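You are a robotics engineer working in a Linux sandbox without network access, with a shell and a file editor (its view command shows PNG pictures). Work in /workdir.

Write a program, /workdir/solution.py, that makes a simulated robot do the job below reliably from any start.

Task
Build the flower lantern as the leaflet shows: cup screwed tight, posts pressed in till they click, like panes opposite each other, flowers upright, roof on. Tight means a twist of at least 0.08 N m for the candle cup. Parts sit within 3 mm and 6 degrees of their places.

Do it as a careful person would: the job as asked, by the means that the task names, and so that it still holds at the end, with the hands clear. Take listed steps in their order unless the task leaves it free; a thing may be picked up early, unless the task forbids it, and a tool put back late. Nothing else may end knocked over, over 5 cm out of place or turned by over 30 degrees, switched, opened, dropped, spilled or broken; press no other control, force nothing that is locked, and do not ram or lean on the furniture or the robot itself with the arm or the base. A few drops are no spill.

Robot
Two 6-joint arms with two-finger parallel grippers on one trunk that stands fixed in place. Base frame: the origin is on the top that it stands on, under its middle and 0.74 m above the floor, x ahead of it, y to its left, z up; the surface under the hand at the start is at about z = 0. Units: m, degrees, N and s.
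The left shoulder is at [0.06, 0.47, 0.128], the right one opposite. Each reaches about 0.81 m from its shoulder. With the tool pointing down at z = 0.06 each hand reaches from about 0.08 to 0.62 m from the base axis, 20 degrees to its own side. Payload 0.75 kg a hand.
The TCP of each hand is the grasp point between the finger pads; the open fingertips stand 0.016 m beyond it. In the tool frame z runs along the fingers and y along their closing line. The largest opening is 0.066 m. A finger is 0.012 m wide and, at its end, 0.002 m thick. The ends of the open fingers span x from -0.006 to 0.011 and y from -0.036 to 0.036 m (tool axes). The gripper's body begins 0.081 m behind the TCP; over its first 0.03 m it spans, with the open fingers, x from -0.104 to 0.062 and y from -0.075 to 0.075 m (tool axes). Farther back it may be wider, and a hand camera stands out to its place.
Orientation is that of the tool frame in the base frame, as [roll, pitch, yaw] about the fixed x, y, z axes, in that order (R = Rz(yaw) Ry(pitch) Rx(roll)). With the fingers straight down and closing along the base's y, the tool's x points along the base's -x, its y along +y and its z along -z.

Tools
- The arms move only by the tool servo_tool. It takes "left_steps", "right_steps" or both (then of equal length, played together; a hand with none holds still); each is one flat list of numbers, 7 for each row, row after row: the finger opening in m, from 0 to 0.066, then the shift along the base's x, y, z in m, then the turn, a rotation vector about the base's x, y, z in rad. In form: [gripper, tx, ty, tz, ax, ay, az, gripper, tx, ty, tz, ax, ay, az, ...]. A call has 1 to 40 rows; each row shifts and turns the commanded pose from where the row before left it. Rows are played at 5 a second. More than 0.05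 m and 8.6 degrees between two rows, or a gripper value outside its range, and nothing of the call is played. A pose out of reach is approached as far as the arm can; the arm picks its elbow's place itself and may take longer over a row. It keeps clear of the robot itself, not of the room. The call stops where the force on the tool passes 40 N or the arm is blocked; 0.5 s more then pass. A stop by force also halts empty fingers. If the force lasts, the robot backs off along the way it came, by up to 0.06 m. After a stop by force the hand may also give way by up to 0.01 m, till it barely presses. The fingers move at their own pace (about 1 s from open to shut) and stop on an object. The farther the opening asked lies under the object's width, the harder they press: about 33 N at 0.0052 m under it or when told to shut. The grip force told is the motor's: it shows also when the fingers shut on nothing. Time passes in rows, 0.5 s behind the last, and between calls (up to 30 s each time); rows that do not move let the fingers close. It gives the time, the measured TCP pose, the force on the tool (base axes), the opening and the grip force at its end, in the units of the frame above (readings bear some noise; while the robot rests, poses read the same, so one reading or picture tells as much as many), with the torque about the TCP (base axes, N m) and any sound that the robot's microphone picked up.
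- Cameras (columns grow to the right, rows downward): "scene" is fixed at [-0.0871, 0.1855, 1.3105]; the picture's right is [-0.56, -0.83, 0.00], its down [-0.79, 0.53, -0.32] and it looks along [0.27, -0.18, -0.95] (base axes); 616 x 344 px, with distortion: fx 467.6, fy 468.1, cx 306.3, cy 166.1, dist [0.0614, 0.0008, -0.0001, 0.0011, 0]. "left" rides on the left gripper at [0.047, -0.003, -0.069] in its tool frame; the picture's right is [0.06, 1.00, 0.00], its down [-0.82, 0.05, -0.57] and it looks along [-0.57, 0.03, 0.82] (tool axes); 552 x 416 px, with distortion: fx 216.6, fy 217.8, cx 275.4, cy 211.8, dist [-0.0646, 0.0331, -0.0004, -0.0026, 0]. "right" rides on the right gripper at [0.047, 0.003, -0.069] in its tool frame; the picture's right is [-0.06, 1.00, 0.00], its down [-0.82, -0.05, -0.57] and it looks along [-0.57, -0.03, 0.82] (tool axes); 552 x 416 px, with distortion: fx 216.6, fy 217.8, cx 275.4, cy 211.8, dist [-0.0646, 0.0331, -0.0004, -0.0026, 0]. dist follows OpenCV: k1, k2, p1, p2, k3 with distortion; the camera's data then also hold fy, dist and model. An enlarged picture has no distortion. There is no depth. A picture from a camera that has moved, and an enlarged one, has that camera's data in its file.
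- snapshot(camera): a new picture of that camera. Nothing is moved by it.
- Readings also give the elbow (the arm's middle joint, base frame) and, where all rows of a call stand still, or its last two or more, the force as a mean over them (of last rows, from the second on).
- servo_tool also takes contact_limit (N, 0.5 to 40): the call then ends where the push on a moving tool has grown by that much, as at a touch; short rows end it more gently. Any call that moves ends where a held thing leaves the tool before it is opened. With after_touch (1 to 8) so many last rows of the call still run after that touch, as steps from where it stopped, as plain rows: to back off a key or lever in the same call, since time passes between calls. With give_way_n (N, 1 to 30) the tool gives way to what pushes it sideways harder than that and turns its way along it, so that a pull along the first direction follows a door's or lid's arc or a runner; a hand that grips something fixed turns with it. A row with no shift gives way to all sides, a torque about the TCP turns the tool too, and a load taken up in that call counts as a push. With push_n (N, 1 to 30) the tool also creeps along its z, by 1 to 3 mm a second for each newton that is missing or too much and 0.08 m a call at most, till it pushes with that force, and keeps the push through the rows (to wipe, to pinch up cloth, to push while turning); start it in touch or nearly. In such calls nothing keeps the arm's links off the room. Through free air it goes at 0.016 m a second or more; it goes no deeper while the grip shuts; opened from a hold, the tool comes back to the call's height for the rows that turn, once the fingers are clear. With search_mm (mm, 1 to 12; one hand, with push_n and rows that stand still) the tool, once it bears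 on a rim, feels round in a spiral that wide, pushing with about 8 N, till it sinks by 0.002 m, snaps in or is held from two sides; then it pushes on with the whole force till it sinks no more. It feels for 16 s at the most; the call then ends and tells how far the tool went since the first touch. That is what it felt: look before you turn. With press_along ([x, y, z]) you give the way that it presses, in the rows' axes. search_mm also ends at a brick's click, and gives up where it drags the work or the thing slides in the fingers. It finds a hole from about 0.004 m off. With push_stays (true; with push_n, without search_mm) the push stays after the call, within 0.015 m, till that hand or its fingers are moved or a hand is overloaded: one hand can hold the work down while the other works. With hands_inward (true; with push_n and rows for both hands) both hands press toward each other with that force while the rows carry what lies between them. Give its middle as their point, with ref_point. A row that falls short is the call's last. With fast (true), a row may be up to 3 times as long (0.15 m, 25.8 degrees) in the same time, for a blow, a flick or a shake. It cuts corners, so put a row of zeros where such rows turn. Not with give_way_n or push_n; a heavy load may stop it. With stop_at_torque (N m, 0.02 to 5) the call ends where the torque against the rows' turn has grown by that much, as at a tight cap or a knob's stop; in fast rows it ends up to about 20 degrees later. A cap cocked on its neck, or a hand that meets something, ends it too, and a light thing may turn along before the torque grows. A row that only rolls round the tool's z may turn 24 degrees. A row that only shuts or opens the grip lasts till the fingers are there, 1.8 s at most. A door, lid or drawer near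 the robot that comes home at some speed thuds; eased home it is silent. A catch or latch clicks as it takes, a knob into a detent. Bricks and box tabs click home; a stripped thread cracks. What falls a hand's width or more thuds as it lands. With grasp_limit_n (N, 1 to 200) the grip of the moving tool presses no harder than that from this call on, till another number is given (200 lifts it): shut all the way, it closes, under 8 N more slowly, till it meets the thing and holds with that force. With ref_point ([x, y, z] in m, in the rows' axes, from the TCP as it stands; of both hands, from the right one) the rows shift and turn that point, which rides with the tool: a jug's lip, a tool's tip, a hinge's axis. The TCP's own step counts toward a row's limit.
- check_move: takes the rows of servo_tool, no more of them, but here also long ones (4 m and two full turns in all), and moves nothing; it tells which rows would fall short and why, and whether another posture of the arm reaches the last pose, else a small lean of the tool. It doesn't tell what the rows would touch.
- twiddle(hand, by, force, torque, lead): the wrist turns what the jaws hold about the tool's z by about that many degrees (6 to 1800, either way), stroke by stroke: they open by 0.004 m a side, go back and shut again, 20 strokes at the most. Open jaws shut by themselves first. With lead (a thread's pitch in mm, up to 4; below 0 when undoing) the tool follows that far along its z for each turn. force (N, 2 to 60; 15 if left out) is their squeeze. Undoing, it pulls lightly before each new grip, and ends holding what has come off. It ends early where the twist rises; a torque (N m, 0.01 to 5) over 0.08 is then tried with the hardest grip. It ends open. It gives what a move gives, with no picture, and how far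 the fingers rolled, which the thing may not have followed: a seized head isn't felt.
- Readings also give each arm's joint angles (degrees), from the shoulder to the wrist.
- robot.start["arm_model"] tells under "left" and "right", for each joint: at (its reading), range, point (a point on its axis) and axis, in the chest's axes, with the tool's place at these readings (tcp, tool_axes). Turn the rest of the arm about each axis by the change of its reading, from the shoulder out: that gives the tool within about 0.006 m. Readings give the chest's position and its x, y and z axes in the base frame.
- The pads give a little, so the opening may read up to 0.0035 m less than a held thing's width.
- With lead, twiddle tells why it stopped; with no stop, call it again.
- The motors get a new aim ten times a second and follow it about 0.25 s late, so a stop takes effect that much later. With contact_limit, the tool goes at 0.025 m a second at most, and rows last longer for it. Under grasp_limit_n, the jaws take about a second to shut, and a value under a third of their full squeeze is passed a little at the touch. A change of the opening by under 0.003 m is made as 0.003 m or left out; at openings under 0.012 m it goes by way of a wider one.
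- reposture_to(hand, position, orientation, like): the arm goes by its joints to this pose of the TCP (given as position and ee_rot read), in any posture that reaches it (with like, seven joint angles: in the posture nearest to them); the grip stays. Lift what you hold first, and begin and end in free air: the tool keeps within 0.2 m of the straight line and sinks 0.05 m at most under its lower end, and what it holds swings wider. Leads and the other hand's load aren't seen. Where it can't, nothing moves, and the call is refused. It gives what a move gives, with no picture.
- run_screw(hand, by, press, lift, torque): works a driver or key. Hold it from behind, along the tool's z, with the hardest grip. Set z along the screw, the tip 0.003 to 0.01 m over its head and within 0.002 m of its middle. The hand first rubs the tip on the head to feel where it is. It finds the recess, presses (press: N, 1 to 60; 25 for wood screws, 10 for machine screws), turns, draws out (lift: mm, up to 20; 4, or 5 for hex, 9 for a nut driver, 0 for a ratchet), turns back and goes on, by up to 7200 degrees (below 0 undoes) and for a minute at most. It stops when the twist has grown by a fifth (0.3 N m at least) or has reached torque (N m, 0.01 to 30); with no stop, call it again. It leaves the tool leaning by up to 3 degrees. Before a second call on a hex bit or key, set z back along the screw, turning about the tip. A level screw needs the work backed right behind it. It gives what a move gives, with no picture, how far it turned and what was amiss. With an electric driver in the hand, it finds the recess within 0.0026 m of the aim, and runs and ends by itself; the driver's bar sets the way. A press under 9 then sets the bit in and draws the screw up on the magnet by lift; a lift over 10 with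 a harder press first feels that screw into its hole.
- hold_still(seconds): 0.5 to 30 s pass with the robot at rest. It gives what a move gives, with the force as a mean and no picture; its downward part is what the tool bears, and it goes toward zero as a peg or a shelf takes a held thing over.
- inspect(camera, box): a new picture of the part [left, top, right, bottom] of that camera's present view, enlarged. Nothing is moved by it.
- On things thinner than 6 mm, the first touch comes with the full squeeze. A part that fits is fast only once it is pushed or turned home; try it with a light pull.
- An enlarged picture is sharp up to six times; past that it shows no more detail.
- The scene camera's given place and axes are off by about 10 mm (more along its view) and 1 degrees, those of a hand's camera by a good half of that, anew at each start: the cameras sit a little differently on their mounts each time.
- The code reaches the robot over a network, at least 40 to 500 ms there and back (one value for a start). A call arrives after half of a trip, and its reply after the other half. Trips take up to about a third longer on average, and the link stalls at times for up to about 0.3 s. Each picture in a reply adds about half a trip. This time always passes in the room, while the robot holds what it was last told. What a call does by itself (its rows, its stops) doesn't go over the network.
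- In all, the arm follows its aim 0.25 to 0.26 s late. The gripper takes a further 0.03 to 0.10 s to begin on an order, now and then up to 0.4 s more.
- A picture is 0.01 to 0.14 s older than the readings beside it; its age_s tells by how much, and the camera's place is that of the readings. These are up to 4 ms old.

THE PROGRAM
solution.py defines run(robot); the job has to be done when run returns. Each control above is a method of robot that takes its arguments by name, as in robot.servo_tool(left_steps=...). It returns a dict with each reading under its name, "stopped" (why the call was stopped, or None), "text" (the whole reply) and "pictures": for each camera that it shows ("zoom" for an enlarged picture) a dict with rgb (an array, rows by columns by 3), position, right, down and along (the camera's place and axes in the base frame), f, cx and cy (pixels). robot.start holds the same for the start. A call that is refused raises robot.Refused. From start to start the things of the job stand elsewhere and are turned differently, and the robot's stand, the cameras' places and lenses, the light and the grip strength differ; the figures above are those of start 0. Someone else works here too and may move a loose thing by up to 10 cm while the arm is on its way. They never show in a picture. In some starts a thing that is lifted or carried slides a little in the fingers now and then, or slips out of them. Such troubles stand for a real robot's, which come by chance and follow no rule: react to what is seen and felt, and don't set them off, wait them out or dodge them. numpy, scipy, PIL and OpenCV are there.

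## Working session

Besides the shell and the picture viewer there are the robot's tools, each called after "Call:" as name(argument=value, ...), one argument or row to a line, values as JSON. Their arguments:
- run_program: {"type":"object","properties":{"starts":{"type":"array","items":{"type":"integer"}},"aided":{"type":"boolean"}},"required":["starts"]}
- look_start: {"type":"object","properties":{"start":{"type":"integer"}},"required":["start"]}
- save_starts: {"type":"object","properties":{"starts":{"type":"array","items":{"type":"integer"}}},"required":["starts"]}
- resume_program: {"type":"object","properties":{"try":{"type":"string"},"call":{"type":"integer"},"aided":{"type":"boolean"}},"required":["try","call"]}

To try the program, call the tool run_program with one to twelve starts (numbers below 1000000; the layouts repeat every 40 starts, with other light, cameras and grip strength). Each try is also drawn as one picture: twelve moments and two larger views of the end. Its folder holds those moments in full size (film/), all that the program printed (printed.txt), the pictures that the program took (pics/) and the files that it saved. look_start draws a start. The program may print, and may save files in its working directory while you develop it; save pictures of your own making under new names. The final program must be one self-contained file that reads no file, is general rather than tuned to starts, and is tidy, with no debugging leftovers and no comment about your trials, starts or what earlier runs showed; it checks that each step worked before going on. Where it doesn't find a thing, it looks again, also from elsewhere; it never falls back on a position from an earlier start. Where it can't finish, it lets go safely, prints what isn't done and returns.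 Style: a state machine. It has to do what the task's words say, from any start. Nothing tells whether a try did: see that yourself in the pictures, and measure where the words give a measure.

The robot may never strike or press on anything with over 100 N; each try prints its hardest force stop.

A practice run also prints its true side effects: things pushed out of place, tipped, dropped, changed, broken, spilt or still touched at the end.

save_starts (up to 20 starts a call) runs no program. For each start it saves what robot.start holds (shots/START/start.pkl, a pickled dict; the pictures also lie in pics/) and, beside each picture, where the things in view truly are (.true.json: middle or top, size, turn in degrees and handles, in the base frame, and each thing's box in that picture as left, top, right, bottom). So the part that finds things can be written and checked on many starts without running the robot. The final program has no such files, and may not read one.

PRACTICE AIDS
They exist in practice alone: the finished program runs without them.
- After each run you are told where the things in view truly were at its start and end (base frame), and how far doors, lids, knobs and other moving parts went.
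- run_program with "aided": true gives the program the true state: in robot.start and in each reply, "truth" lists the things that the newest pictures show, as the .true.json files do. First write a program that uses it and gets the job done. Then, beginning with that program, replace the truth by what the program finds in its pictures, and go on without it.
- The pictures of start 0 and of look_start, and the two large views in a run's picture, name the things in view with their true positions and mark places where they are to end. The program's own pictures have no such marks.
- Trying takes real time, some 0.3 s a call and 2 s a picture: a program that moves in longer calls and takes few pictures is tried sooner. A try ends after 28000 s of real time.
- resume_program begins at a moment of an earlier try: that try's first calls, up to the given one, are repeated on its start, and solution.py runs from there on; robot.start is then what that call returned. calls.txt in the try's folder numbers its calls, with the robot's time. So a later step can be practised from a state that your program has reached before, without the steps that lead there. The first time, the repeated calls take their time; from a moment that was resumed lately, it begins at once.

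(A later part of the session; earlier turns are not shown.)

```bash
cd /workdir && cat src/f_arm.py src/h_plan.py
```

```text
# ---------------------------------------------------------------- arms

OPEN = 66 * MM


class Trouble(Exception):
    """A step did not work out."""


def camera_pose(picture):
    u, _, v = np.linalg.svd(np.column_stack([picture['right'], picture['down'], picture['along']]))
    return pose(u @ v, picture['position'])


class Arm:
    """An arm with its camera.  Poses given to it are true ones: it learns how far its readings are off.

    The errors are those of the shoulder's pose, of the six joints' zeros and of the camera's mount.
    """

    PRIOR = np.r_[mm(12, 12, 6), np.array([0.4, 0.4, 3, 1, 0.7, 0.5, 3, 1.5, 3]) * DEG,
                  mm(0.5, 0.5, 0.5), np.ones(3) * 0.15 * DEG]
    JITTER = spread(0.25 * MM, 0.05)
    LEVERS = np.array([0.55, 0.55, 0.45, 0.2, 0.25, 0.15])
    GUARDED = mm((0, 34, -66, 61), (0, -34, -66, 61), (0, 33, 1, 33), (0, -33, 1, 33))

    def __init__(self, robot, hand):
        self.robot, self.hand = robot, hand
        self.kin = Kinematics(robot.start, hand)
        self.forget()
        self.opening = OPEN
        self.held = self.grip = self.aim = None
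        self.sag, self.heard, self.barred = np.zeros(6), '', []
        self.note(robot.start)
        self.told_mount = inv(self.read) @ camera_pose(robot.start['pictures'][hand])
        self.seen_mount = self.told_mount
        self.take_command()

    def forget(self):
        self.errors, self.cov, self.base = np.zeros(18), np.diag(self.PRIOR ** 2), np.eye(4)
        self.sightings = []

    def note(self, reply):
        turned = Rotation.from_euler('xyz', reply[self.hand + '_ee_rot'], degrees=True)
        self.q = np.radians(reply[self.hand + '_joint angles'])[Kinematics.JOINTS]
        self.gap, self.push = reply[self.hand + '_finger_gap'], reply[self.hand + '_ft_force'][2]
        self.twist = reply[self.hand + '_torque'][2]
        self.heard += str(reply.get('heard', ''))
        self.read = pose(turned.as_matrix(), reply[self.hand + '_position'])
        finer = self.kin.inverse(self.read)
        if finer is not None and np.abs(finer - self.q).max() < 3 * DEG:
            self.q = finer

    def call(self, control, **arguments):
        reply = getattr(self.robot, control)(**arguments)
        self.note(reply)
        return reply

    # -- where the arm truly is

    @property
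    def mount(self):
        return self.seen_mount @ nudge(self.errors[12:])

    @property
    def tool(self):
        return self.tool_at(self.q)

    def tool_at(self, q):
        return self.base @ self.kin.forward(q + self.errors[6:12])

    def joints(self, T):
        """The readings at which the tool truly has this pose, or None."""
        q = self.kin.inverse(inv(self.base) @ T)
        return None if q is None else q - self.errors[6:12]

    def eye_at(self, q):
        """The camera's pose, and how it changes (in its own axes) with each of the errors."""
        T, points, axes = self.kin.chain(q + self.errors[6:12])
        eye = self.base @ T @ self.mount
        points = np.vstack([[self.kin.shoulder] * 3, points])
        axes = np.vstack([np.eye(3), axes]) @ self.base[:3, :3].T
        slopes = np.zeros((6, 18))
        slopes[:3, :3] = eye[:3, :3].T
        slopes[:3, 3:12] = (np.cross(axes, eye[:3, 3] - apply(self.base, points)) @ eye[:3, :3]).T
        slopes[3:, 3:12] = (axes @ eye[:3, :3]).T
        slopes[:, 12:] = np.eye(6)
        return eye, slopes

    def eye(self, q):
        T, slopes = self.eye_at(q)
        eye = Body(None, T, slopes @ self.cov @ slopes.T + self.JITTER)
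        eye.arm, eye.q = self, q
        return eye

    def learn(self):
        """Fits the errors to the sightings: joint readings, the camera's pose as seen, and its covariance."""
        for _ in range(3):
            stiffness = np.diag(self.PRIOR ** -2)
            pull = -stiffness @ self.errors
            for q, seen, cov in self.sightings:
                eye, slopes = self.eye_at(q)
                miss = as_six(inv(eye) @ seen)
                weight = np.linalg.inv(cov + self.JITTER + 0.1 * slopes @ self.cov @ slopes.T)
                trust = 1 / (1 + miss @ weight @ miss / 20)
                weight = np.linalg.inv(cov + self.JITTER) * trust
                stiffness += slopes.T @ weight @ slopes
                pull += slopes.T @ weight @ miss
            self.cov = np.linalg.inv(stiffness)
            self.errors = self.errors + self.cov @ pull
            self.base = shift(*self.kin.shoulder) @ nudge(self.errors[:6]) @ shift(*-self.kin.shoulder)

    def balls(self, q, gap):
        """The gripper, the forearm and the top of the upper arm as balls."""
        T, points, _ = self.kin.chain(q + self.errors[6:12])
        links = np.vstack([np.linspace(points[3], points[2], 7)[1:], np.linspace(points[2], points[1], 7)[1:3]])
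        return carry(self.base, np.vstack([carry(T, hand_balls(round(gap / MM))),
                                           np.column_stack([links, np.full(len(links), 42 * MM)])]))

    def leeway(self, q):
        """How far a posture is from those at which the robot holds the hand back from the arm's own foot."""
        balls = carry(self.kin.forward(q), self.GUARDED)
        beyond = np.c_[np.linalg.norm(balls[:, :2] - self.kin.shoulder[:2], axis=1), balls[:, 2]] - mm(98, 76)
        guarded = np.linalg.norm(np.maximum(beyond, 0), axis=1) - balls[:, 3]
        return min([*guarded, *(norm((q - barred) * self.LEVERS) - 20 * MM for barred in self.barred)])

    def body(self, postures=None):
        """The arm as an obstacle, as it stands or in the given postures."""
        shape = Shape()
        shape.balls = np.vstack([self.balls(q, self.gap) for q in postures or [self.q]])
        return Body(shape, np.eye(4))

    # -- pictures

    def picture(self, box=None):
        if box is None:
            self.call('hold_still', seconds=0.5)
            reply = self.robot.snapshot(camera=self.hand)
        else:
            reply = self.robot.inspect(camera=self.hand, box=[int(round(side)) for side in box])
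        return next(iter(reply['pictures'].values()))

    def view(self, picture, eye, gap):
        view = View(picture, eye)
        for side in (-1, 1):
            for points in finger_points(side, gap):
                view.block(apply(inv(self.mount), points), 3 * view.focal[0] / 216)
        return view

    # -- moves

    def take_command(self):
        """Commands the pose that the arm has, so that the commanded pose is known from here on."""
        start = self.robot.start
        self.aim = self.read
        try:
            self.call('reposture_to', hand=self.hand, position=start[self.hand + '_position'],
                      orientation=start[self.hand + '_ee_rot'], like=start[self.hand + '_joint angles'])
        except self.robot.Refused:
            pass

    @property
    def lag(self):
        """How far each joint's command is ahead of its reading."""
        aimed = self.kin.inverse(self.aim)
        return self.sag if aimed is None else (aimed - self.q + np.pi) % (2 * np.pi) - np.pi

    def play(self, aims, still=0, **options):
        """Leads the commanded pose through the given poses."""
        aims = [*aims] + [[self.aim, *aims][-1]] * still
        for first in range(0, len(aims), 40):
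            chunk = aims[first:first + 40]
            steps = [float(value) for A, B in zip([self.aim, *chunk], chunk)
                     for value in (self.opening, *(B[:3, 3] - A[:3, 3]), *rotvec(B @ inv(A)))]
            reply = self.call('servo_tool', **{self.hand + '_steps': steps}, **options)
            self.aim = self.read if reply['stopped'] else chunk[-1]
            if reply['stopped']:
                break
            if 'out of reach' in reply['text']:
                self.aim = self.kin.forward(self.q + self.sag)
                self.barred.append(self.q)
                raise Trouble(f'the {self.hand} arm is held back')
        return reply

    def move(self, aims, still=0):
        stopped = self.play(aims, still)['stopped']
        if stopped:
            raise Trouble(stopped)

    def step(self, change, pace=12 * MM, still=0):
        """Changes the joints' commands; the commanded pose goes straight, by about pace in each row."""
        goal = self.kin.forward(self.q + self.lag + change)
        distance, turned = apart(self.aim, goal)
        n = int(max(distance / pace, turned / 5)) + 1
        self.move([blend(self.aim, goal, k / n) for k in range(1, n + 1)], still)

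    def line(self, T, pace=12 * MM, still=0):
        """Moves the tool straight to a pose."""
        q = self.joints(T)
        if q is None:
            raise Trouble('a pose is out of reach')
        self.step(q - self.q, pace, still)

    def rise(self, height):
        """Raises the tool by a height at least: straight, or by the shoulder alone at the end of its reach."""
        goal = raised(self.tool, height + 3 * MM)
        for _ in range(5):
            missing = goal[2, 3] - self.tool[2, 3]
            if missing < 3 * MM:
                break
            if self.kin.slack(self.joints(goal)) > 2:
                self.line(goal, pace=8 * MM)
            else:
                self.step(-np.eye(6)[1] * missing / norm(goal[:2, 3] - self.kin.shoulder[:2]), pace=8 * MM)

    def roll(self, degrees, pace, **options):
        """Turns the tool about its own z, by about pace degrees in each row."""
        n = int(abs(degrees) / pace) + 1
        return self.play([self.aim @ turn(EZ, degrees * k / n) for k in range(1, n + 1)], **options)

    def follow(self, postures):
        """Moves the joints through the given postures."""
        aims, postures = [], [self.q + self.lag] + [q + self.sag for q in postures]
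        for a, b in zip(postures, postures[1:]):
            n = int(max(np.abs(b - a) @ self.LEVERS / (40 * MM), np.abs(b - a).sum() / (8 * DEG))) + 1
            aims += [self.kin.forward(a + (b - a) * k / n) for k in range(1, n + 1)]
        self.move(aims, still=1)
        self.sag += 0.3 * (np.clip(self.lag, -2 * DEG, 2 * DEG) - self.sag)

    def miss(self, T, points):
        """How far the worst of some points (in the tool's frame) is off sideways, and their mean height error."""
        off = apply(self.tool, points) - apply(T, points)
        return np.linalg.norm(off[:, :2], axis=1).max(), off[:, 2].mean()

    def settle(self, T, points=((0, 0, 0),), sideways=1 * MM, upright=2 * MM, tries=12):
        """Repeats the move to a pose till the soft joints have come near enough."""
        for _ in range(tries):
            across, height = self.miss(T, points)
            if across < sideways and abs(height) < upright:
                return True
            self.line(raised(T, height) if abs(height) < upright else T)
        return False

    def relax(self):
        """Takes back the part of the command that only strains against something."""
        self.step(self.sag - self.lag)

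    def set_fingers(self, opening):
        self.opening = opening
        self.play([], still=2)


# ---------------------------------------------------------------- planning

DOWN = pose(np.diag([-1.0, 1.0, -1.0]))
APPROACH = 45 * MM         # the straight way along the fingers to a grasp, and back from it
HOVER = 12 * MM            # height of a carried part over its first touch
LIFT = 30 * MM
PAD = mm(2.5, 0, 7)        # where the fingers bear, in the tool's frame


def grasps(kind):
    """Poses of the tool in a part's frame, each with its tilt from the part's axis and a cost for being off the best point."""
    round_turns, square_turns, flat_turns = range(0, 360, 15), range(0, 360, 90), (90, 270)
    points, turns, tilts, rolls, pad = {
        CUP: ([(0, 0, 16), (0, 0, 21.5)], round_turns, range(-45, 46, 15), (-15, 0, 15), PAD * EZ),
        CANDLE: ([(0, 0, 35)], round_turns, range(-90, 91, 15), [0], PAD),
        POST: ([(0, 0, 110)], square_turns, range(-80, 81, 10), [0], PAD),
        PANE: ([(0, y, 101) for y in (-18, 0, 18)], flat_turns, range(-70, 71, 10), [0], PAD),
        ROOF: ([(0, 0, 49.9)], flat_turns, range(-70, 71, 10), (-30, -15, 0, 15, 30), PAD)}[kind]
    for point, about, tilt, roll in itertools.product(points, turns, tilts, rolls):
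        G = shift(*mm(*point)) @ turn(EZ, about) @ turn(EX, roll) @ turn(EY, tilt) @ DOWN @ shift(*-pad)
        yield G, np.hypot(tilt, 1.5 * roll), 0.0 if point == points[0] or kind is PANE else 1.0


class Transfer:
    """One arm's way to bring a part to a pose.  It lets go short above the goal, where the part slides the rest."""

    def __init__(self, cost, arm, part, grasp, goal, entry, short):
        self.cost, self.arm, self.part, self.grasp, self.goal = cost, arm, part, grasp, goal
        self.entry, self.short, self.seat = entry, short, None

    def postures(self):
        T = self.goal @ self.grasp
        poses = [raised(T, h) for h in np.linspace(self.short, self.entry + HOVER + LIFT, 4)]
        poses.append(backed(poses[0], APPROACH))
        return [q for q in map(self.arm.joints, poses) if q is not None]


class Planner:
    """Chooses hands, grasps, places to look from and ways between them."""

    LEAST_SLACK = 8
    LEAST_ROOM = 2.5 * MM

    def __init__(self, scene):
        self.scene = scene

    def home(self, arm):
        side = np.sign(arm.kin.shoulder[1])
        return arm.joints(shift(0.24, side * 0.37, 0.31) @ turn(EZ, -side * 45) @ DOWN)

    def strain(self, arm, poses, gap, obstacles):
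        """A cost for tool poses that grows near the joints' ends and near obstacles; infinite if one is barred."""
        postures = [arm.joints(T) for T in poses]
        slack = min(arm.kin.slack(q) for q in postures)
        if slack < self.LEAST_SLACK or np.abs(np.diff(postures, axis=0)).max(initial=0) > 45 * DEG:
            return np.inf
        room = min(min(obstacles.clearance(arm.balls(q, gap)), arm.leeway(q)) for q in postures)
        if room < self.LEAST_ROOM:
            return np.inf
        return (max(0, 26 - slack) / 12) ** 2 + (max(0, 14 * MM - room) / (8 * MM)) ** 2

    def fits_round(self, kind, G):
        return Obstacles([Body(kind.shape, inv(G))]).clearance(hand_balls(round(kind.opening / MM))) > self.LEAST_ROOM

    def pick_cost(self, arm, kind, T, obstacles):
        if T[2, 2] > 0.2:
            return np.inf
        poses = [backed(T, APPROACH), backed(T, APPROACH / 2), T, raised(T, LIFT)]
        return self.strain(arm, poses, kind.opening, obstacles) + (angle(T[:3, 2], -EZ) / 70) ** 2

    def place_cost(self, arm, kind, T, entry, obstacles):
        """The cost of setting a part down, and how far above its goal the fingers have to let go."""
        if T[2, 2] > 0.2 or arm.kin.slack(arm.joints(raised(T, entry + HOVER))) < self.LEAST_SLACK:
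            return np.inf, 0
        options = []
        for short in mm(0, 8, 16, 24, 32, 40, 48) if kind is PANE and entry > LIFT else [0]:
            end = raised(T, short)
            cost = self.strain(arm, [raised(T, h) for h in np.linspace(entry + HOVER, short, 4)], kind.width, obstacles)
            if cost < np.inf:
                cost += self.strain(arm, [end, backed(end, APPROACH / 2), backed(end, APPROACH)], kind.opening, obstacles)
            options.append((cost / 2 + (short / (25 * MM)) ** 2, short))
        return min(options)

    def transfer(self, part, start, goal, entry, most_tilt=90):
        """The best way to bring a part from one pose to another, or None."""
        kind, best = part.kind, None
        near = [start[:3, 3]]
        obstacles = self.scene.obstacles([part], near=near), self.scene.obstacles([part])
        goals, known = kind.copies(goal), {}
        if kind.is_started(start, goal):
            goals = [nearest(goals, start)]
        for (G, tilt, cost), arm in itertools.product(sorted(grasps(kind), key=lambda g: g[1]), self.scene.arms):
            if tilt > most_tilt or best and (tilt / 35) ** 2 >= best.cost:
                break
            cost += (tilt / 35) ** 2
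            if kind is not ROOF and abs((start @ G)[2, 1]) > 0.3:
                continue
            cost += self.pick_cost(arm, kind, start @ G, obstacles[0])
            if cost >= (best.cost if best else np.inf) or not self.fits_round(kind, G):
                continue
            for E in goals:
                key = arm.hand, (np.round(E @ G, 4) + 0.0).tobytes()
                if key not in known:
                    known[key] = self.place_cost(arm, kind, E @ G, entry, obstacles[1])
                total, short = known[key]
                if total < np.inf:
                    total += cost + 0.08 * np.abs(arm.joints(E @ G) - arm.joints(start @ G))[5]
                    if not best or total < best.cost:
                        best = Transfer(total, arm, part, G, E, entry, short)
        return best

    def rests(self, part):
        """Free places on the board where a part can be put down on its way."""
        kind, board = part.kind, self.scene.board.T
        others = Obstacles([body for body in self.scene.bodies() if body is not part])
        radius = np.linalg.norm(kind.balls[:, :2], axis=1).max()
        poses = [turn(EZ, about) for about in (range(0, 180, 30) if kind is ROOF else [0])]
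        if kind is CANDLE and part.T[2, 2] < 0.5:
            poses += [turn(EZ, about) @ shift(-27 * MM, 0, 19 * MM) @ turn(EY, 90) for about in range(0, 360, 90)]
        for x, y in itertools.product(mm(-105, -70, 0, 70, 105), mm(-90, -45, 0, 55, 105, 150, 200)):
            probe = carry(board, np.array([[x, y, BOARD_TOP + h, 0] for h in mm(4, 15, 40, 70)]))
            ring = [moved(np.eye(4), (radius + 10 * MM) * turn(EZ, a)[:3, 0]) for a in range(0, 360, 20)]
            inside = abs(x) + radius * (0.72 if kind is ROOF else 1) < BOARD_HALF[0] - 5 * MM
            if inside and others.clearance(np.vstack([probe] + [carry(T, probe) for T in ring])) > 3 * MM:
                yield from (board @ shift(x, y, BOARD_TOP) @ T for T in poses)

    def plan(self, parts, goal):
        """The next transfer toward a goal for the handiest of some like parts: straight there, or to a rest."""
        kind = parts[0].kind
        most_tilt = 0 if kind is CUP else 90
        direct = [self.transfer(part, part.T, goal, kind.entry, most_tilt) for part in parts]
        best = min(filter(None, direct), key=lambda way: way.cost, default=None)
        if kind in (POST, PANE) or best and (best.cost < 5 or kind.is_started(best.part.T, goal)):
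            return best, True
        part, onward = parts[0], []
        for rest in self.rests(part):
            way = self.transfer(part, rest, goal, kind.entry, most_tilt)
            if way:
                onward.append((way.cost + 2.5, rest))
        least, is_direct = best.cost if best else np.inf, True
        for cost, rest in sorted(onward, key=lambda option: option[0]):
            way = cost < least and self.transfer(part, part.T, rest, 0)
            if way and 0.5 * way.cost + cost < least:
                best, least, is_direct = way, 0.5 * way.cost + cost, False
        return best, is_direct

    def way_back(self, way):
        """The transfer that puts a held part down again: into its store, or at a free place."""
        arm, part = way.arm, way.part
        grasp, obstacles = inv(arm.grip), self.scene.obstacles([part])
        entry, places = (0, self.rests(part)) if part.store is None else (16 * MM, [part.store])
        options = [(self.place_cost(arm, part.kind, T @ grasp, entry, obstacles)[0], T)
                   for place in places for T in part.kind.copies(place)]
        cost, goal = min(options, key=lambda option: option[0], default=(np.inf, None))
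        return way if cost == np.inf else Transfer(cost, arm, part, grasp, goal, entry, 0)

    def route(self, arm, goal, near=()):
        """Postures that lead the arm, with what it holds, clear of everything to a goal posture."""
        obstacles = self.scene.obstacles([arm.held], [self.scene.other(arm).body()], near)
        gap = arm.gap if arm.held else max(arm.gap, arm.opening)

        def room(q):
            if arm.kin.slack(q) < 2:
                return -1.0
            balls = arm.balls(q, gap)
            if arm.held:
                balls = np.vstack([balls, carry(arm.tool_at(q) @ arm.grip, arm.held.kind.balls)])
            return min(obstacles.clearance(balls), arm.leeway(q))

        def length(a, b):
            return norm((b - a) * arm.LEVERS)

        def free(a, b):
            shares = np.linspace(0, 1, int(length(a, b) / (9 * MM)) + 2)
            for share in np.random.default_rng(0).permutation(shares):
                q = a + (b - a) * share
                if room(q) < min(margin, *(least - 1 * MM + flare * length(q, end) for end, least in ends)):
                    return False
            return True

        def exits(end):
            tries = [arm.joints(raised(arm.tool_at(end), height)) for height in mm(30, 60, 100, 150)]
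            tries += [end + random.normal((0, -0.5, 0.2, 0, 0.1, 0), (0.35, 0.4, 0.6, 0.3, 0.6, 0.3)) * size
                      for size in np.geomspace(0.12, 1.2, 90)]
            first = [[end]] + [[q] for q in tries if q is not None and free(end, q)][:25]
            onward = [[q, q + random.normal((0, -0.4, 0, 0, 0, 0), 0.35)] for q, in first[1:] for _ in range(2)]
            return first + [path for path in onward if free(*path)][:15]

        ends, random = [(q, room(q)) for q in (arm.q, goal)], np.random.default_rng(1)
        for margin, flare in ((30 * MM, 0.2), (20 * MM, 0.1), (14 * MM, 0.04)):
            if free(arm.q, goal):
                return [goal]
            paths = [(out, back[::-1]) for out, back in itertools.product(exits(arm.q), exits(goal))]
            for out, back in sorted(paths, key=lambda path: sum(map(length, [arm.q, *path[0], *path[1]],
                                                                    [*path[0], *path[1], goal]))):
                if free(out[-1], back[0]):
                    return [*out, *back, goal]
        return None

    def aim_camera(self, arm, target, direction, distance, roll=0):
        """The tool's pose that has a point in the clear half of its camera's picture, seen along a direction."""
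        sight = turn(EZ, heading(direction)) @ turn(EY, 90 - angle(direction, -EZ))
        camera = sight @ turn(EX, roll) @ pose(np.column_stack([EY, EZ, EX])) @ turn(EX, -17)
        return pose(camera[:3, :3], target - unit(direction) * distance) @ inv(arm.mount)

    def lookout(self, arm, points, busy=None, across=None, distances=(0.2, 0.27, 0.34)):
        """A posture from which an arm's camera sees some points well, clear of the other arm's postures busy.

        Sight lines across the horizontal direction given are preferred.
        """
        other = self.scene.other(arm).body(busy)
        hiders, obstacles = self.scene.bodies() + [other], self.scene.obstacles(extra=[other])
        options = []
        for about, dip, distance, roll in itertools.product(range(0, 360, 20), (22, 35, 50, 65), distances, (-35, 0, 35)):
            direction = (turn(EZ, about) @ turn(EY, dip))[:3, 0]
            T = self.aim_camera(arm, points.mean(0), direction, distance, roll)
            q = arm.joints(T)
            if arm.kin.slack(q) > 12:
                cost = distance * 6 + abs(roll) / 100 + abs(dip - 35) / 40 + norm((q - arm.q) * arm.LEVERS)
                options.append((cost + (0 if across is None else 4 * (direction @ across) ** 2), q, T @ arm.mount))
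        best, least = None, np.inf
        for cost, q, eye in sorted(options, key=lambda option: option[0]):
            if cost < least and min(obstacles.clearance(arm.balls(q, OPEN)), arm.leeway(q)) > 35 * MM:
                hidden = [h.shape.hides(apply(inv(h.T), eye[:3, 3]), apply(inv(h.T), points), -2 * MM) for h in hiders]
                cost += 5 * np.any(hidden, axis=0).mean()
                if cost < least:
                    best, least = q, cost
        return best
```

```bash
cd /workdir && cat src/i_finder.py
```

```text
# ---------------------------------------------------------------- finding things

class Finder:
    """Finds the board and the parts: by their colour first, and then exactly by their edges."""

    # For the left arm, and mirrored for the right one: the point looked at, the camera's place and its roll.
    LOOKOUTS = [(mm(120, 220, 0), mm(200, 320, 370), 30), (mm(150, 120, 0), mm(300, 200, 350), 0),
                (mm(300, 0, 0), mm(360, 220, 340), -30), (mm(300, 0, 0), mm(200, 200, 360), 30),
                (mm(300, 200, 0), mm(150, 240, 330), 0), (mm(460, 250, 0), mm(360, 280, 380), 0),
                (mm(320, 250, 0), mm(240, 300, 380), 0)]
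    FINGER_OPENINGS = {2: 45 * MM, 3: 25 * MM, 4: OPEN, 6: OPEN}    # lookouts with an enlarged picture of the fingers
    CELL = 5 * MM
    GRID = np.stack(np.meshgrid(np.arange(-0.06, 0.7, CELL), np.arange(-0.62, 0.62, CELL), indexing='ij'), -1)

    def __init__(self, scene, planner):
        self.scene, self.planner = scene, planner

    def lookouts(self, arm, attempt=0):
        """Postures high over the table from which all of an arm's side is seen; other ones for each attempt."""
        side = np.sign(arm.kin.shoulder[1])
        aside = mm(-15, 25, -10) * (0, 1, -1)[attempt % 3]
        for target, place, roll in self.LOOKOUTS:
            target, sight = target * (1, side, 1), (target - place - aside) * (1, side, 1)
            yield target, arm.joints(self.planner.aim_camera(arm, target, sight, norm(sight), roll * side))

    def tour(self, arm, attempt):
        """Takes a picture at each lookout, and finds the camera's mount from the fingers that they show."""
        shots, fingers = [], []
        for k, (_, q) in enumerate(self.lookouts(arm, attempt)):
            arm.opening = OPEN
            arm.follow([q])
            shots.append((arm, arm.picture(), arm.q, arm.gap))
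            fingers.append(shots[-1][1::2])
            if k in self.FINGER_OPENINGS:
                if self.FINGER_OPENINGS[k] != OPEN:
                    arm.set_fingers(self.FINGER_OPENINGS[k])
                height, width = shots[-1][1]['rgb'].shape[:2]
                fingers.append((arm.picture([width / 4, height * 0.36, width * 3 / 4, height * 0.86]), arm.gap))
        arm.follow([self.planner.home(arm)])
        eye = Body(None, arm.told_mount, spread(5 * MM, 0.6))
        Fit([(View(picture, eye), Body(finger_shape(gap), np.eye(4))) for picture, gap in fingers], [eye], tries=3000)
        arm.seen_mount = eye.T
        return shots

    def colour_map(self, views, colour, height):
        """How well each cell of the grid has a colour, at a height over the table."""
        points = np.column_stack([self.GRID.reshape(-1, 2), np.full(self.GRID[..., 0].size, height)])
        hiders = self.scene.bodies()
        total, count = np.zeros(len(points)), np.zeros(len(points))
        for view in views:
            shown = view.shows(points, hiders) & (unit(points - view.eye.T[:3, 3])[:, 2] < -0.5)
            total[shown] += colour.likeness(view.colours(points[shown]))
            count += shown
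        return (total / (count + 0.3)).reshape(self.GRID.shape[:2])

    def spots(self, likeness, radius):
        """The middles of the three fullest patches of a colour map."""
        cells = radius / self.CELL
        fullness, found = cv2.GaussianBlur(likeness, (0, 0), 0.5 * cells), []
        while len(found) < 3 and fullness.max() > 0.05:
            middle = self.GRID[np.unravel_index(fullness.argmax(), fullness.shape)]
            for _ in range(5):
                near = np.linalg.norm(self.GRID - middle, axis=2) < 1.3 * radius
                middle = np.average(self.GRID[near], axis=0, weights=likeness[near] ** 2 + 1e-9)
            fullness[near] = 0
            fullness[np.unravel_index(fullness.argmax(), fullness.shape)] = 0
            found.append(middle)
        return found

    def guess_board(self, views):
        """The plinth is the grey patch in front of the robot, and the felt lies round it."""
        in_front = (np.abs(self.GRID - (0.32, 0)) < (0.2, 0.3)).all(2)
        spots = self.spots(self.colour_map(views, GREY, PLINTH_TOP) * in_front, 65 * MM)
        if not spots:
            raise Trouble('the plinth is not seen')
        felt = self.colour_map(views, GREEN, BOARD_TOP)
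        poses = [shift(*spots[0]) @ turn(EZ, about) for about in range(-30, 31)]
        return max(poses, key=lambda T: felt[(np.abs((self.GRID - T[:2, 3]) @ T[:2, :2]) < BOARD_HALF).all(2)].sum())

    def survey(self, attempt):
        """Finds the board with all that is stored on it and calibrates the arms.  Gives the views taken."""
        scene = self.scene
        scene.board, scene.lantern, scene.parts = None, None, []
        for arm in scene.arms:
            arm.forget()
            arm.follow([self.planner.home(arm)])
        shots = [shot for arm in scene.arms for shot in self.tour(arm, attempt)]

        def views():
            return (arm.view(picture, arm.eye(q), gap) for arm, picture, q, gap in shots)

        T = self.guess_board(list(views()))
        scene.board, scene.lantern = Body(board_shape(), T), Body(plinth_shape(), T, scene.CREEP)
        scene.board.name, scene.lantern.name = 'board', 'plinth'
        scene.parts = [Part(POST, 'post', T @ shift(*place, BOARD_TOP)) for place in RACK_PLACES]
        scene.parts += [Part(PANE, 'pane', T @ shift(*place, BOARD_TOP)) for place in STAND_PLACES]
        scene.parts += [Part(ROOF, 'roof'), Part(CANDLE, 'candle'), Part(CUP, 'cup')]
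        for arm in scene.arms:
            trials = [(scene.try_calibration(view), view) for view in views() if view.eye.arm is arm]
            scene.calibrate([max(trials, key=lambda trial: trial[0])[1]], tries=10000)
        for view in views():
            scene.calibrate([view], tries=4000)
        calibrated = list(views())
        for arm in scene.arms:
            arm.sightings = []
        for view in calibrated:
            scene.calibrate([view])
        if min(len(arm.sightings) for arm in scene.arms) < 5:
            raise Trouble('the board is not seen well enough')
        self.name_panes(calibrated)
        scene.leaflets = self.find_leaflets(calibrated)
        return calibrated

    def name_panes(self, views):
        """The two bluer panes are the lavender ones."""
        def warmth(pane):
            points = apply(pane.T, mm(*itertools.product([0], range(-36, 37, 4), range(40, 105, 4))))
            hiders = [body for body in self.scene.bodies() if body is not pane]
            facing = [view for view in views if abs(unit(points.mean(0) - view.eye.T[:3, 3]) @ pane.T[:3, 0]) > 0.2]
            colours = np.vstack([np.zeros((0, 3))] + [view.colours(points)[view.shows(points, hiders)] for view in facing])
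            if len(colours) < 100:
                raise Trouble('a pane is not seen')
            return colours[:, 1:].mean()

        for rank, pane in enumerate(sorted((part for part in self.scene.parts if part.kind is PANE), key=warmth)):
            pane.name = 'lavender pane' if rank < 2 else 'heather pane'

    def find_leaflets(self, views):
        """The white patches behind the board, with the wall behind them."""
        board = self.scene.board.T
        behind = (self.GRID - board[:2, 3]) @ board[:2, 0] > BOARD_HALF[0] + 8 * MM
        white = ((self.colour_map(views, WHITE, 0) > 0.35) & behind).astype(np.uint8)
        white = cv2.morphologyEx(white, cv2.MORPH_OPEN, np.ones((3, 9), np.uint8)) > 0
        if not white[:, np.abs(self.GRID[0, :, 1] - board[1, 3]) < 0.1].any():
            raise Trouble('the leaflet is not seen')
        foot = self.GRID[white][:, 0].min()
        columns = (white & (self.GRID[..., 0] < foot + 70 * MM)).any(0)
        labels, count = label(binary_closing(np.pad(columns, 12), np.ones(12))[12:-12])
        leaflets = [leaflet_body(foot + 0.12, -1, 1)]
        for k in range(1, count + 1):
            cells = self.GRID[white & (labels == k)]
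            (front, right), left = cells.min(0) - 8 * MM, cells[:, 1].max() + 8 * MM
            leaflets.append(leaflet_body(front, min(right, left - 0.44) if right < board[1, 3] else right, left))
        return leaflets

    def resting_poses(self, kind, spot):
        """The ways in which a part can lie with its middle over a spot."""
        on_board = self.scene.is_over_board((*spot, 0))
        tilts, step = {CUP: ((0, 35, 80), 45), CANDLE: ((0, 90), 30), POST: ((0, 90), 20), PANE: ((90,), 20),
                       ROOF: ((0,), 15)}[kind]
        for tilt in tilts:
            for about in range(0, 360 if tilt else max(kind.symmetry, step), step):
                T = turn(EZ, about) @ turn(EY, tilt) @ shift(z=-kind.height / 2)
                yield moved(T, (*spot, on_board * BOARD_TOP - kind.outline(T)[:, 2].min()))

    def wick_evidence(self, T, views):
        """Positive if the top face of a candle at this pose has a pale wick in it, negative if it is seen bare."""
        ring = np.array([turn(EZ, about)[:3, 0] for about in range(0, 360, 15)])
        face = apply(T, ring * 6 * MM + mm(0, 0, 55.5))
        middle = apply(T, np.vstack([ring * radius * MM + mm(0, 0, 57.5) for radius in (0, 0.7, 1.4, 2.1, 2.8)]))
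        evidence = 0.0
        for view in views:
            sight = view.eye.T[:3, 3] - face.mean(0)
            if unit(sight) @ T[:3, 2] > 0.3 and view.focal[0] / norm(sight) > 2 / MM and view.shows(middle).all():
                wax, palest = np.percentile(view.colours(face)[:, 2], 35), np.sort(view.colours(middle)[:, 2])[3]
                evidence += (0.82 * wax - palest) * (wax > 0.25)
        return evidence

    def best_fit(self, part, poses, views):
        """The best of the fits that begin at some poses, or None if none shows the part's edges and colour."""
        kind, best = part.kind, None
        middle = shift(z=kind.height / 2)
        doubt = spread_about(middle, spread(5.5 * MM, np.array([3, 3, 7]) if kind is ROOF else 10))
        inside = 0.7 * kind.outline(inv(middle))
        for T in poses:
            place = (T @ middle)[None, :3, 3]
            near = sorted((view for view in views if view.shows(place)[0]),
                          key=lambda view: norm(view.eye.T[:3, 3] - place) / view.focal[0])[:4]
            seen = self.scene.measure(part, near, doubt, T, tries=1000)
            if seen.support > 0.35:
                seen = self.scene.measure(part, near, spread_about(middle, spread(1 * MM, 2)), seen.T, lenient=True)
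            if seen.count > 20 and seen.support > 0.55:
                points = apply(seen.T @ middle, inside)
                colours = np.vstack([view.colours(points)[view.shows(points)] for view in near])
                fill = kind.colour.likeness(colours).mean()
                seen.score = seen.support + min(fill, 0.4) + 0.06 * (seen.T[2, 2] > 0.98)
                if fill > 0.2 and (best is None or seen.score > best.score):
                    best = seen
        return best

    def find(self, body, views):
        """Looks for a lost thing anywhere in some calibrated views."""
        if body is self.scene.board:
            return self.find_board(views)
        if body is self.scene.lantern:
            return self.find_lantern(views)
        kind = body.kind
        radius = np.linalg.norm(kind.balls[:, :3] - EZ * kind.height / 2, axis=1).max()
        poses = [T for T in (body.T, body.store) if T is not None]
        for height in mm(25, 45) if kind is CANDLE else mm(22):
            for spot in self.spots(self.colour_map(views, kind.colour, height), 0.8 * radius):
                poses += self.resting_poses(kind, spot)
        seen = self.best_fit(body, poses, views)
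        if seen:
            body.T, body.cov, body.lost = seen.T, spread(2 * MM, 3), False
            body.stored = body.examined = False

    def find_board(self, views):
        """Finds the board where it has slid to, with all that stands on it."""
        scene = self.scene
        fits = [scene.measure(scene.board, views, spread(mm(far, far, 0.02), np.array([0.01, 0.01, far / 4])), tries=6000)
                for far in (4, 12, 30)]
        best = max(fits, key=lambda seen: seen.support)
        if best.support > 0.6 and best.count > 200:
            slide = best.T @ inv(scene.board.T)
            for body in [body for body in scene.bodies() if scene.is_over_board(body.T[:3, 3])]:
                body.T = slide @ body.T
            for part in scene.parts:
                part.store = None if part.store is None else slide @ part.store
            scene.board.lost = False
            scene.jolt()

    def find_lantern(self, views):
        lantern = self.scene.lantern
        spots = [lantern.T[:2, 3], *self.spots(self.colour_map(views, GREY, PLINTH_TOP), 65 * MM)]
        doubt = spread(mm(10, 10, 0.02), np.array([0.01, 0.01, 7]))
        fits = [self.scene.measure(lantern, views, doubt, pose(lantern.T[:3, :3], (*spot, 0)) @ turn(EZ, about))
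                for spot in spots for about in range(-45, 45, 15)]
        best = max(fits, key=lambda seen: seen.support * (seen.count > 100))
        if best.support > 0.6 and best.count > 100:
            lantern.T, lantern.lost = best.T, False
            self.scene.jolt()

    def examine(self, part, views):
        """Settles how a part lies, from close views."""
        part.lost = True
        self.find(part, views)
        self.scene.insist()
        if part.kind is CANDLE:
            flipped = part.T @ shift(z=55 * MM) @ turn(EX, 180)
            evidence = self.wick_evidence(part.T, views) - self.wick_evidence(flipped, views)
            if abs(evidence) < 0.05:
                raise Trouble('the wick is not seen')
            part.T = part.T if evidence > 0 else flipped
        if part.kind in (CUP, CANDLE) and part.T[2, 2] < 0.98:
            part.T = pose(frame(part.T[:3, 2], np.cross(EZ, part.T[:3, 2])), part.T[:3, 3])
        part.examined = True
```

```bash
cd /workdir && cat src/j_hands.py src/k_job.py
```

```text
# ---------------------------------------------------------------- handling

FIRM_TWIST = 0.2    # N m as the wrist reads it: the twist asked for, the joint's friction and a margin


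class Handler:
    """Picks parts up, carries them and sets them down, watched by both cameras."""

    def __init__(self, scene, planner):
        self.scene, self.planner = scene, planner

    def travel(self, arm, q, near=()):
        if q is None:
            raise Trouble(f'the {arm.hand} arm does not reach there')
        route = self.planner.route(arm, q, near)
        other = self.scene.other(arm)
        if route is None and not other.held:
            aside = self.planner.route(other, self.planner.home(other))
            if aside:
                other.follow(aside)
                route = self.planner.route(arm, q, near)
        if route is None:
            raise Trouble(f'the {arm.hand} arm finds no free way')
        arm.follow(route)

    def park(self, arm):
        home = self.planner.home(arm)
        if np.abs(home - arm.q).max() > 3 * DEG:
            self.travel(arm, home)

    def watch(self, arm, points, busy=None, across=None):
        """Brings an empty hand to where it sees some points, or out of the way if there is no such place."""
        q = self.planner.lookout(arm, points, busy, across)
        arm.opening = OPEN
        self.travel(arm, self.planner.home(arm) if q is None else q)

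    def locate(self, part, views):
        """Corrects the pose of a part that is not in a hand."""
        seen = self.scene.measure(part, views, part.cov)
        if seen.support < 0.5:
            part.lost = True
            raise Trouble(f'the {part.name} is not where it was')
        part.T = seen.T

    def locate_released(self, way, views):
        """Finds a part that has been let go at its goal, or above it to slide the rest."""
        part, goal = way.part, self.goal(way)
        above = part.T[2, 3] - goal[2, 3]
        fits = [self.scene.measure(part, views, part.cov, T) for T in (part.T, raised(part.T, -above))]
        seen = max(fits, key=lambda fit: fit.support)
        part.T = seen.T
        if part.kind is PANE and above < way.short + 4 * MM:
            # The grooves hide a pane's sides, so only its face and its top can be held against the goal.
            grooved = self.scene.measure(part, views, spread(0.3 * MM, 0.2), goal, lenient=True)
            if grooved.support > max(seen.support - 0.15, 0.6):
                part.T = goal
                return
        self.locate(part, views)

    def pick(self, way):
        """Takes hold of a part, after a last look at it."""
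        arm, part, kind = way.arm, way.part, way.part.kind
        arm.opening = kind.opening
        self.travel(arm, arm.joints(backed(part.T @ way.grasp, APPROACH)), [part.T[:3, 3]])
        self.locate(part, self.scene.look([arm], kind.outline(part.T), doubted=part))
        self.scene.insist()
        T = part.T @ way.grasp
        arm.line(backed(T, APPROACH / 2))
        arm.settle(backed(T, APPROACH / 2), sideways=2.5 * MM, upright=4 * MM)
        arm.line(T, pace=8 * MM)
        arm.settle(T, [mm(0, 0, 10), mm(0, 0, -30)], sideways=1.3 * MM)
        arm.set_fingers(0.0)
        if not kind.fits(arm.gap):
            part.lost = True
            raise Trouble(f'the fingers missed the {part.name}')
        grip = inv(arm.tool) @ part.T
        if kind is CUP:    # the pads square it
            grip = shift(*PAD) @ align(grip[:3, 2], grip[:3, 2] * (1, 0, 1)) @ shift(*-PAD) @ grip
        grip[1, 3] -= apply(grip, apply(way.grasp, PAD))[1]
        arm.held, arm.grip, arm.heard, part.stored = part, grip, '', False

    def sense_grip(self, arm, views):
        """Measures how an arm holds its part.  Between the pads a part can mainly slide and swivel."""
        part, best = arm.held, None
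        for slid in (1, 2.5, 6):
            rolling = {ROOF: 4, CUP: slid}.get(part.kind, 1)
            doubt = spread(mm(2 * slid, 0.7, 2 * slid), np.array([rolling, 2.5 * slid, 1]))
            seen = self.scene.measure(part, views, spread_about(inv(arm.grip) @ shift(*PAD), doubt), tries=4000)
            best = seen if best is None or seen.support > best.support + 0.03 else best
            if best.support > 0.72:
                break
        if best.support < 0.45:
            raise Trouble(f'the {part.name} is not seen in the hand')
        arm.grip = inv(arm.tool) @ best.T

    def bearing(self, arm):
        """The points of the held part that meet the lantern first, in the tool's frame."""
        points = {PANE: mm((0, -43, 0), (0, 43, 0)), ROOF: mm((48, 48, 0), (-48, -48, 0))}
        return apply(arm.grip, points.get(arm.held.kind, np.zeros((1, 3))))

    def goal(self, way):
        """The goal of a transfer; one on the lantern goes with the lantern."""
        return way.goal if way.seat is None else self.scene.lantern.T @ way.seat

    def height(self, way):
        """How far the held part's foot is above that of its goal."""
        return (way.arm.tool @ way.arm.grip)[2, 3] - self.goal(way)[2, 3]

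    def course(self, way, height):
        """The tool's pose that has the held part at a height over its goal.

        A pane leans at first, so that one corner enters its groove early, and then moves over to that side
        to let the other corner in.
        """
        T = raised(self.goal(way), height)
        if way.part.kind is PANE and way.seat is not None:
            side = np.sign((way.arm.kin.shoulder - T[:3, 3]) @ T[:3, 1])
            aside = np.interp(height, mm(100, 112, 131), mm(0, 0.7, -0.4))
            T = T @ shift(y=side * aside) @ turn(EX, -side * np.interp(height, mm(100, 112), (0, 3.5)))
        return T @ inv(way.arm.grip)

    def lead_to(self, way, height, pace=12 * MM):
        way.arm.line(self.course(way, height), pace)

    def sense(self, way):
        """Looks with both cameras at the held part and at its goal."""
        arm, kind = way.arm, way.part.kind
        entry = raised(self.goal(way), max(way.entry - 12 * MM, 0))
        focus = np.vstack([kind.outline(arm.tool @ arm.grip), kind.outline(entry)])
        views = self.scene.look([arm, self.scene.other(arm)], focus)
        self.scene.insist()
        self.sense_grip(arm, views)

    def hover(self, way, height, sideways, upright):
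        return way.arm.settle(self.course(way, height), self.bearing(way.arm), sideways, upright)

    def watch_goal(self, way, height, turned_view=0):
        """Brings the other hand to where it sees the part at a height over its goal, from the side."""
        over = raised(self.goal(way), height)
        across = unit((turn(EZ, turned_view) @ over @ way.grasp)[:3, 0] * (1, 1, 0))
        self.watch(self.scene.other(way.arm), way.part.kind.outline(over), way.postures() + [way.arm.q], across)

    def carry_over(self, way, turned_view):
        """Brings the held part to just over its first touch, and measures how it lies in the hand."""
        arm, height = way.arm, way.entry + HOVER
        self.watch_goal(way, height, turned_view)
        self.travel(arm, arm.joints(self.course(way, height)))
        for _ in range(3):
            self.hover(way, height, 2 * MM, 4 * MM)
            before = arm.grip
            self.sense(way)
            distance, turned = apart(before, arm.grip)
            if distance < 3 * MM and turned < 3:
                break

    def sink(self, way, floor, pace=3 * MM, light=7.0, firm=15.0):
        """Lowers the held part to a height, in steps that keep it in line.  Tells whether it got there."""
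        heights = []
        for _ in range(60):
            heights.append(self.height(way))
            stalled = len(heights) > 2 and heights[-3] - heights[-1] < 1 * MM
            if heights[-1] <= floor or way.arm.push > (light if stalled else firm):
                break
            self.lead_to(way, heights[-1] - min(pace, max(heights[-1] - floor, 3 * MM)))
        return heights[-1] <= floor

    def enter(self, way):
        """Starts the held part into its place; where it stays on the rim, lifts it, looks and tries again."""
        kind = way.part.kind
        for _ in range(5):
            self.hover(way, kind.entry + HOVER, 1.2 * MM, 4 * MM)
            if self.sink(way, kind.guided):
                return
            way.arm.relax()
            way.arm.rise(kind.entry + HOVER - self.height(way))
            self.scene.jolt()
            self.sense(way)
        raise Trouble(f'the {way.part.name} does not go into its place')

    def press(self, way):
        """Presses a post till it clicks, or till it slides in the fingers."""
        arm = way.arm
        for _ in range(30):
            if 'snap' in arm.heard or arm.push > 35 or self.height(way) < -12 * MM:
                break
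            self.lead_to(way, self.height(way) - 3 * MM)

    def screw_stroke(self, way):
        """Takes the cup anew and turns it clockwise as far as the wrist goes.  Tells whether it met resistance."""
        arm, cup, lantern = way.arm, way.part, self.scene.lantern
        self.let_go(arm)
        arm.roll(-160 - arm.q[5] / DEG * arm.kin.sense, pace=8, still=1)
        self.scene.jolt()
        self.locate(cup, self.scene.look([arm, self.scene.other(arm)], CUP.outline(cup.T), doubted=cup))
        self.scene.insist()
        if not CUP.is_started(cup.T, self.goal(way)):
            raise Trouble('the cup is not on its stud')
        height = np.clip(cup.T[2, 3], PLINTH_TOP, PLINTH_TOP + 4 * MM)
        middle = apply(lantern.T, EZ * (height + 24 * MM))
        arm.settle(pose(frame(-EZ, arm.tool[:3, 1]), middle), sideways=0.7 * MM, upright=2.5 * MM)
        arm.set_fingers(0.0)
        arm.held, arm.grip = cup, inv(arm.tool) @ cup.T
        self.bear_down(arm, 5)
        for _ in range(4):
            if arm.roll(79, pace=2, stop_at_torque=0.1)['stopped'] or arm.twist > 0.2:
                return True
        return False

    def tighten(self, arm):
        """Turns the cup on by degrees till the wrist feels a twist well over the one asked.  Gives that twist."""
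        self.bear_down(arm, 9)
        for _ in range(10):
            if arm.twist >= FIRM_TWIST:
                break
            arm.roll(0.8, pace=2)
        return arm.twist

    def let_go(self, arm):
        part = arm.held
        arm.relax()
        part.T, part.cov = arm.tool @ arm.grip, spread(2 * MM, 2)
        arm.set_fingers(part.kind.opening)
        arm.held = None

    def back_off(self, arm):
        arm.line(backed(arm.tool, APPROACH + 5 * MM), pace=8 * MM)

    def lift_clear(self, way):
        """Raises the held part over all that it may be between."""
        arm = way.arm
        foot = way.part.kind.outline(arm.tool @ arm.grip)[:, 2].min()
        clear = self.goal(way)[2, 3] + way.entry + HOVER + 10 * MM
        arm.rise(max(clear - foot, 5 * MM))

    def bear_down(self, arm, force, steps=8):
        """Lowers the tool in small steps till it pushes with a force."""
        for _ in range(steps):
            if arm.push > force:
                break
            arm.line(raised(arm.tool, -3 * MM))

    def withdraw(self, arm, way):
        """Opens an empty hand, and draws it back if it is close to something."""
        arm.relax()
        arm.set_fingers(max(arm.opening, way.part.kind.opening if way and way.arm is arm else 0))
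        obstacles = Obstacles([body for body in (self.scene.lantern, *self.scene.parts)
                               if body.T is not None and getattr(body, 'seat', None) is None])
        if obstacles.clearance(arm.balls(arm.q, arm.gap)) < 15 * MM:
            self.back_off(arm)


# ---------------------------------------------------------------- the job

# The leaflet's steps in their order: the part, and its seat on the plinth.
STEPS = [('cup', shift(z=PLINTH_TOP)),
         ('candle', shift(z=PLINTH_TOP + 12.7 * MM)),
         *(('post', shift(x * PITCH, y * PITCH, 19 * MM)) for x, y in CORNERS),
         *(('lavender pane', shift(x * PITCH, 0, PLINTH_TOP)) for x in (1, -1)),
         *(('heather pane', shift(0, y * PITCH, PLINTH_TOP) @ turn(EZ, 90)) for y in (1, -1)),
         ('roof', shift(z=145.8 * MM))]


class Job:
    """The state machine.  Each state is a method that gives the next one, or None at the end."""

    MOST_SETBACKS = 9    # within one step

    def __init__(self, robot):
        self.robot, self.scene = robot, Scene(robot)
        self.planner = Planner(self.scene)
        self.finder, self.hands = Finder(self.scene, self.planner), Handler(self.scene, self.planner)
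        self.steps = list(STEPS)
        self.surveyed, self.setbacks = False, 0
        self.way, self.carries, self.twist = None, 0, 0.0

    def run(self):
        state = self.survey
        while state:
            try:
                state = state()
            except (Trouble, self.robot.Refused) as trouble:
                print(f'Setback in "{state.__name__}": {trouble}')
                self.setbacks += 1
                state = self.recover if self.setbacks <= self.MOST_SETBACKS else self.give_up
        print('Not done: ' + ', '.join(name for name, _ in self.steps) if self.steps else 'The lantern is built.')

    # -- looking

    def survey(self):
        views = self.finder.survey(self.setbacks)
        self.surveyed = True
        for part in self.scene.missing():
            self.finder.find(part, views)
        return self.choose

    def search(self):
        """Looks for what is lost from one lookout after the other, beginning near its last place."""
        scene, views = self.scene, []
        last = next((body.T[:3, 3] for body in scene.missing() if body.T is not None), scene.board.T[:3, 3])
        lookouts = [(arm, *lookout) for arm in scene.arms if not arm.held
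                    for lookout in self.finder.lookouts(arm, self.setbacks + 1)]
        for arm, _, q in sorted(lookouts, key=lambda look: norm(look[1] - last) + norm(look[0].kin.shoulder - last)):
            self.hands.park(scene.other(arm))
            arm.opening = OPEN
            self.hands.travel(arm, q)
            views += scene.look([arm])
            for body in scene.missing() if len(views) > 2 else ():
                self.finder.find(body, views)
            if not scene.missing():
                return self.choose
        scene.insist()

    def examine(self, part):
        """Looks at a loose part from near by, along it and across it."""
        arm = min(self.scene.arms, key=lambda arm: norm(arm.kin.shoulder - part.T[:3, 3]))
        self.hands.park(self.scene.other(arm))
        along, views = heading(part.T[:3, 2]) + 25 * self.setbacks, []
        points = part.kind.outline(part.T)
        for about in (along, along + 90):
            self.hands.watch(arm, points, across=turn(EZ, about)[:3, 0])
            views += self.scene.look([arm], points + 0.6 * (points - points.mean(0)), doubted=part)
        self.finder.examine(part, views)

    # -- one step

    def choose(self):
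        """Plans the next transfer."""
        if not self.steps:
            return self.finish
        if self.scene.missing():
            return self.search
        if self.way and self.way.arm.held:
            return self.carry
        name, seat = self.steps[0]
        goal = self.scene.lantern.T @ seat
        parts = [part for part in self.scene.parts if part.name == name and part.seat is None]
        parts = [part for part in parts if part.kind.is_started(part.T, goal)] or parts
        for part in parts:
            if not part.examined:
                self.examine(part)
        self.way, direct = self.planner.plan(parts, goal)
        if self.way is None:
            parts[0].examined = False
            raise Trouble(f'no hand can take the {name}')
        if direct:
            self.way.seat = inv(self.scene.lantern.T) @ self.way.goal
        return self.fetch

    def fetch(self):
        way = self.way
        self.hands.park(self.scene.other(way.arm))
        self.hands.pick(way)
        self.carries = 0
        if way.part.kind.is_started(way.part.T, way.goal):
            self.hands.watch_goal(way, 0)
            return self.fasten
        way.arm.rise(LIFT)
        return self.carry

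    def carry(self):
        self.carries += 1
        self.hands.carry_over(self.way, turned_view=(0, 30, -30)[(self.carries - 1) % 3])
        return self.set_down if self.way.seat is None else self.insert

    def set_down(self):
        """Puts the part down on the way, to take it anew."""
        way = self.way
        self.hands.sink(way, -6 * MM)
        self.hands.let_go(way.arm)
        self.hands.back_off(way.arm)
        return self.choose

    def insert(self):
        self.hands.enter(self.way)
        return self.fasten

    def fasten(self):
        return {CUP: self.screw, POST: self.press}.get(self.way.part.kind, self.lower)

    def screw(self):
        way = self.way
        self.hands.sink(way, 2 * MM)
        self.twist = 0.0
        for _ in range(8):
            if self.hands.screw_stroke(way):
                self.twist = self.hands.tighten(way.arm)
                if self.twist >= FIRM_TWIST:
                    break
        return self.check

    def press(self):
        self.hands.press(self.way)
        return self.check

    def lower(self):
        way = self.way
        self.hands.sink(way, way.short or -3 * MM, pace=8 * MM if way.part.kind is PANE else 3 * MM)
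        return self.check

    def check(self):
        """Lets go, and sees whether the part sits as it should."""
        way, scene = self.way, self.scene
        arm, part, kind = way.arm, way.part, way.part.kind
        self.hands.let_go(arm)
        self.hands.back_off(arm)
        scene.jolt()
        views = scene.look([arm, scene.other(arm)], kind.outline(self.hands.goal(way)), doubted=part)
        self.hands.locate_released(way, views)
        scene.insist()
        goal = self.hands.goal(way)
        if norm(part.T[:3, 3] - goal[:3, 3]) > 2.2 * MM or angle(part.T[:3, 2], EZ) > 4:
            raise Trouble(f'the {part.name} is not home')
        if kind is CUP and self.twist < FIRM_TWIST:
            raise Trouble('the cup is not tight')
        if kind is POST and 'snap' not in arm.heard:
            raise Trouble('the post has not clicked')
        if kind is CANDLE and self.finder.wick_evidence(part.T, views) < -0.05:
            part.examined = False
            raise Trouble('the wick is not up')
        scene.set_seat(part, way.seat)
        print(f'The {part.name} is in place.')
        self.steps.pop(0)
        self.way, self.setbacks = None, 0
        return self.choose

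    def finish(self):
        for arm in self.scene.arms:
            self.hands.park(arm)

    # -- setbacks

    def recover(self):
        """Brings the hand that was at work into free air, with its part if it still has it."""
        if not self.surveyed:
            return self.survey
        way = self.way
        if way and way.arm.held:
            arm, part = way.arm, way.part
            arm.relax()
            arm.set_fingers(0.0)
            if not part.kind.fits(arm.gap):
                arm.held, part.lost = None, True
            elif way.seat is not None and part.kind.is_started(arm.tool @ arm.grip, self.hands.goal(way)):
                return self.check
            else:
                self.hands.lift_clear(way)
                if self.carries >= 3:
                    self.way, self.carries = self.planner.way_back(way), 0
                return self.choose
        for arm in self.scene.arms:
            self.hands.withdraw(arm, way)
        return self.choose

    def give_up(self):
        """Sets down what is held and leaves the hands clear, as far as that can be done."""
        def set_down():
            self.hands.lift_clear(self.way)
            self.way = self.planner.way_back(self.way)
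            self.hands.carry_over(self.way, 0)

        def let_go():
            self.hands.bear_down(self.way.arm, 11, steps=120)
            self.hands.let_go(self.way.arm)

        actions = [set_down, let_go] if self.way and self.way.arm.held else []
        for arm in self.scene.arms if self.surveyed else ():
            actions += [functools.partial(self.hands.withdraw, arm, self.way), functools.partial(self.hands.park, arm)]
        for action in actions:
            try:
                action()
            except (Trouble, self.robot.Refused) as trouble:
                print(f'While giving up: {trouble}')


def run(robot):
    Job(robot).run()
```

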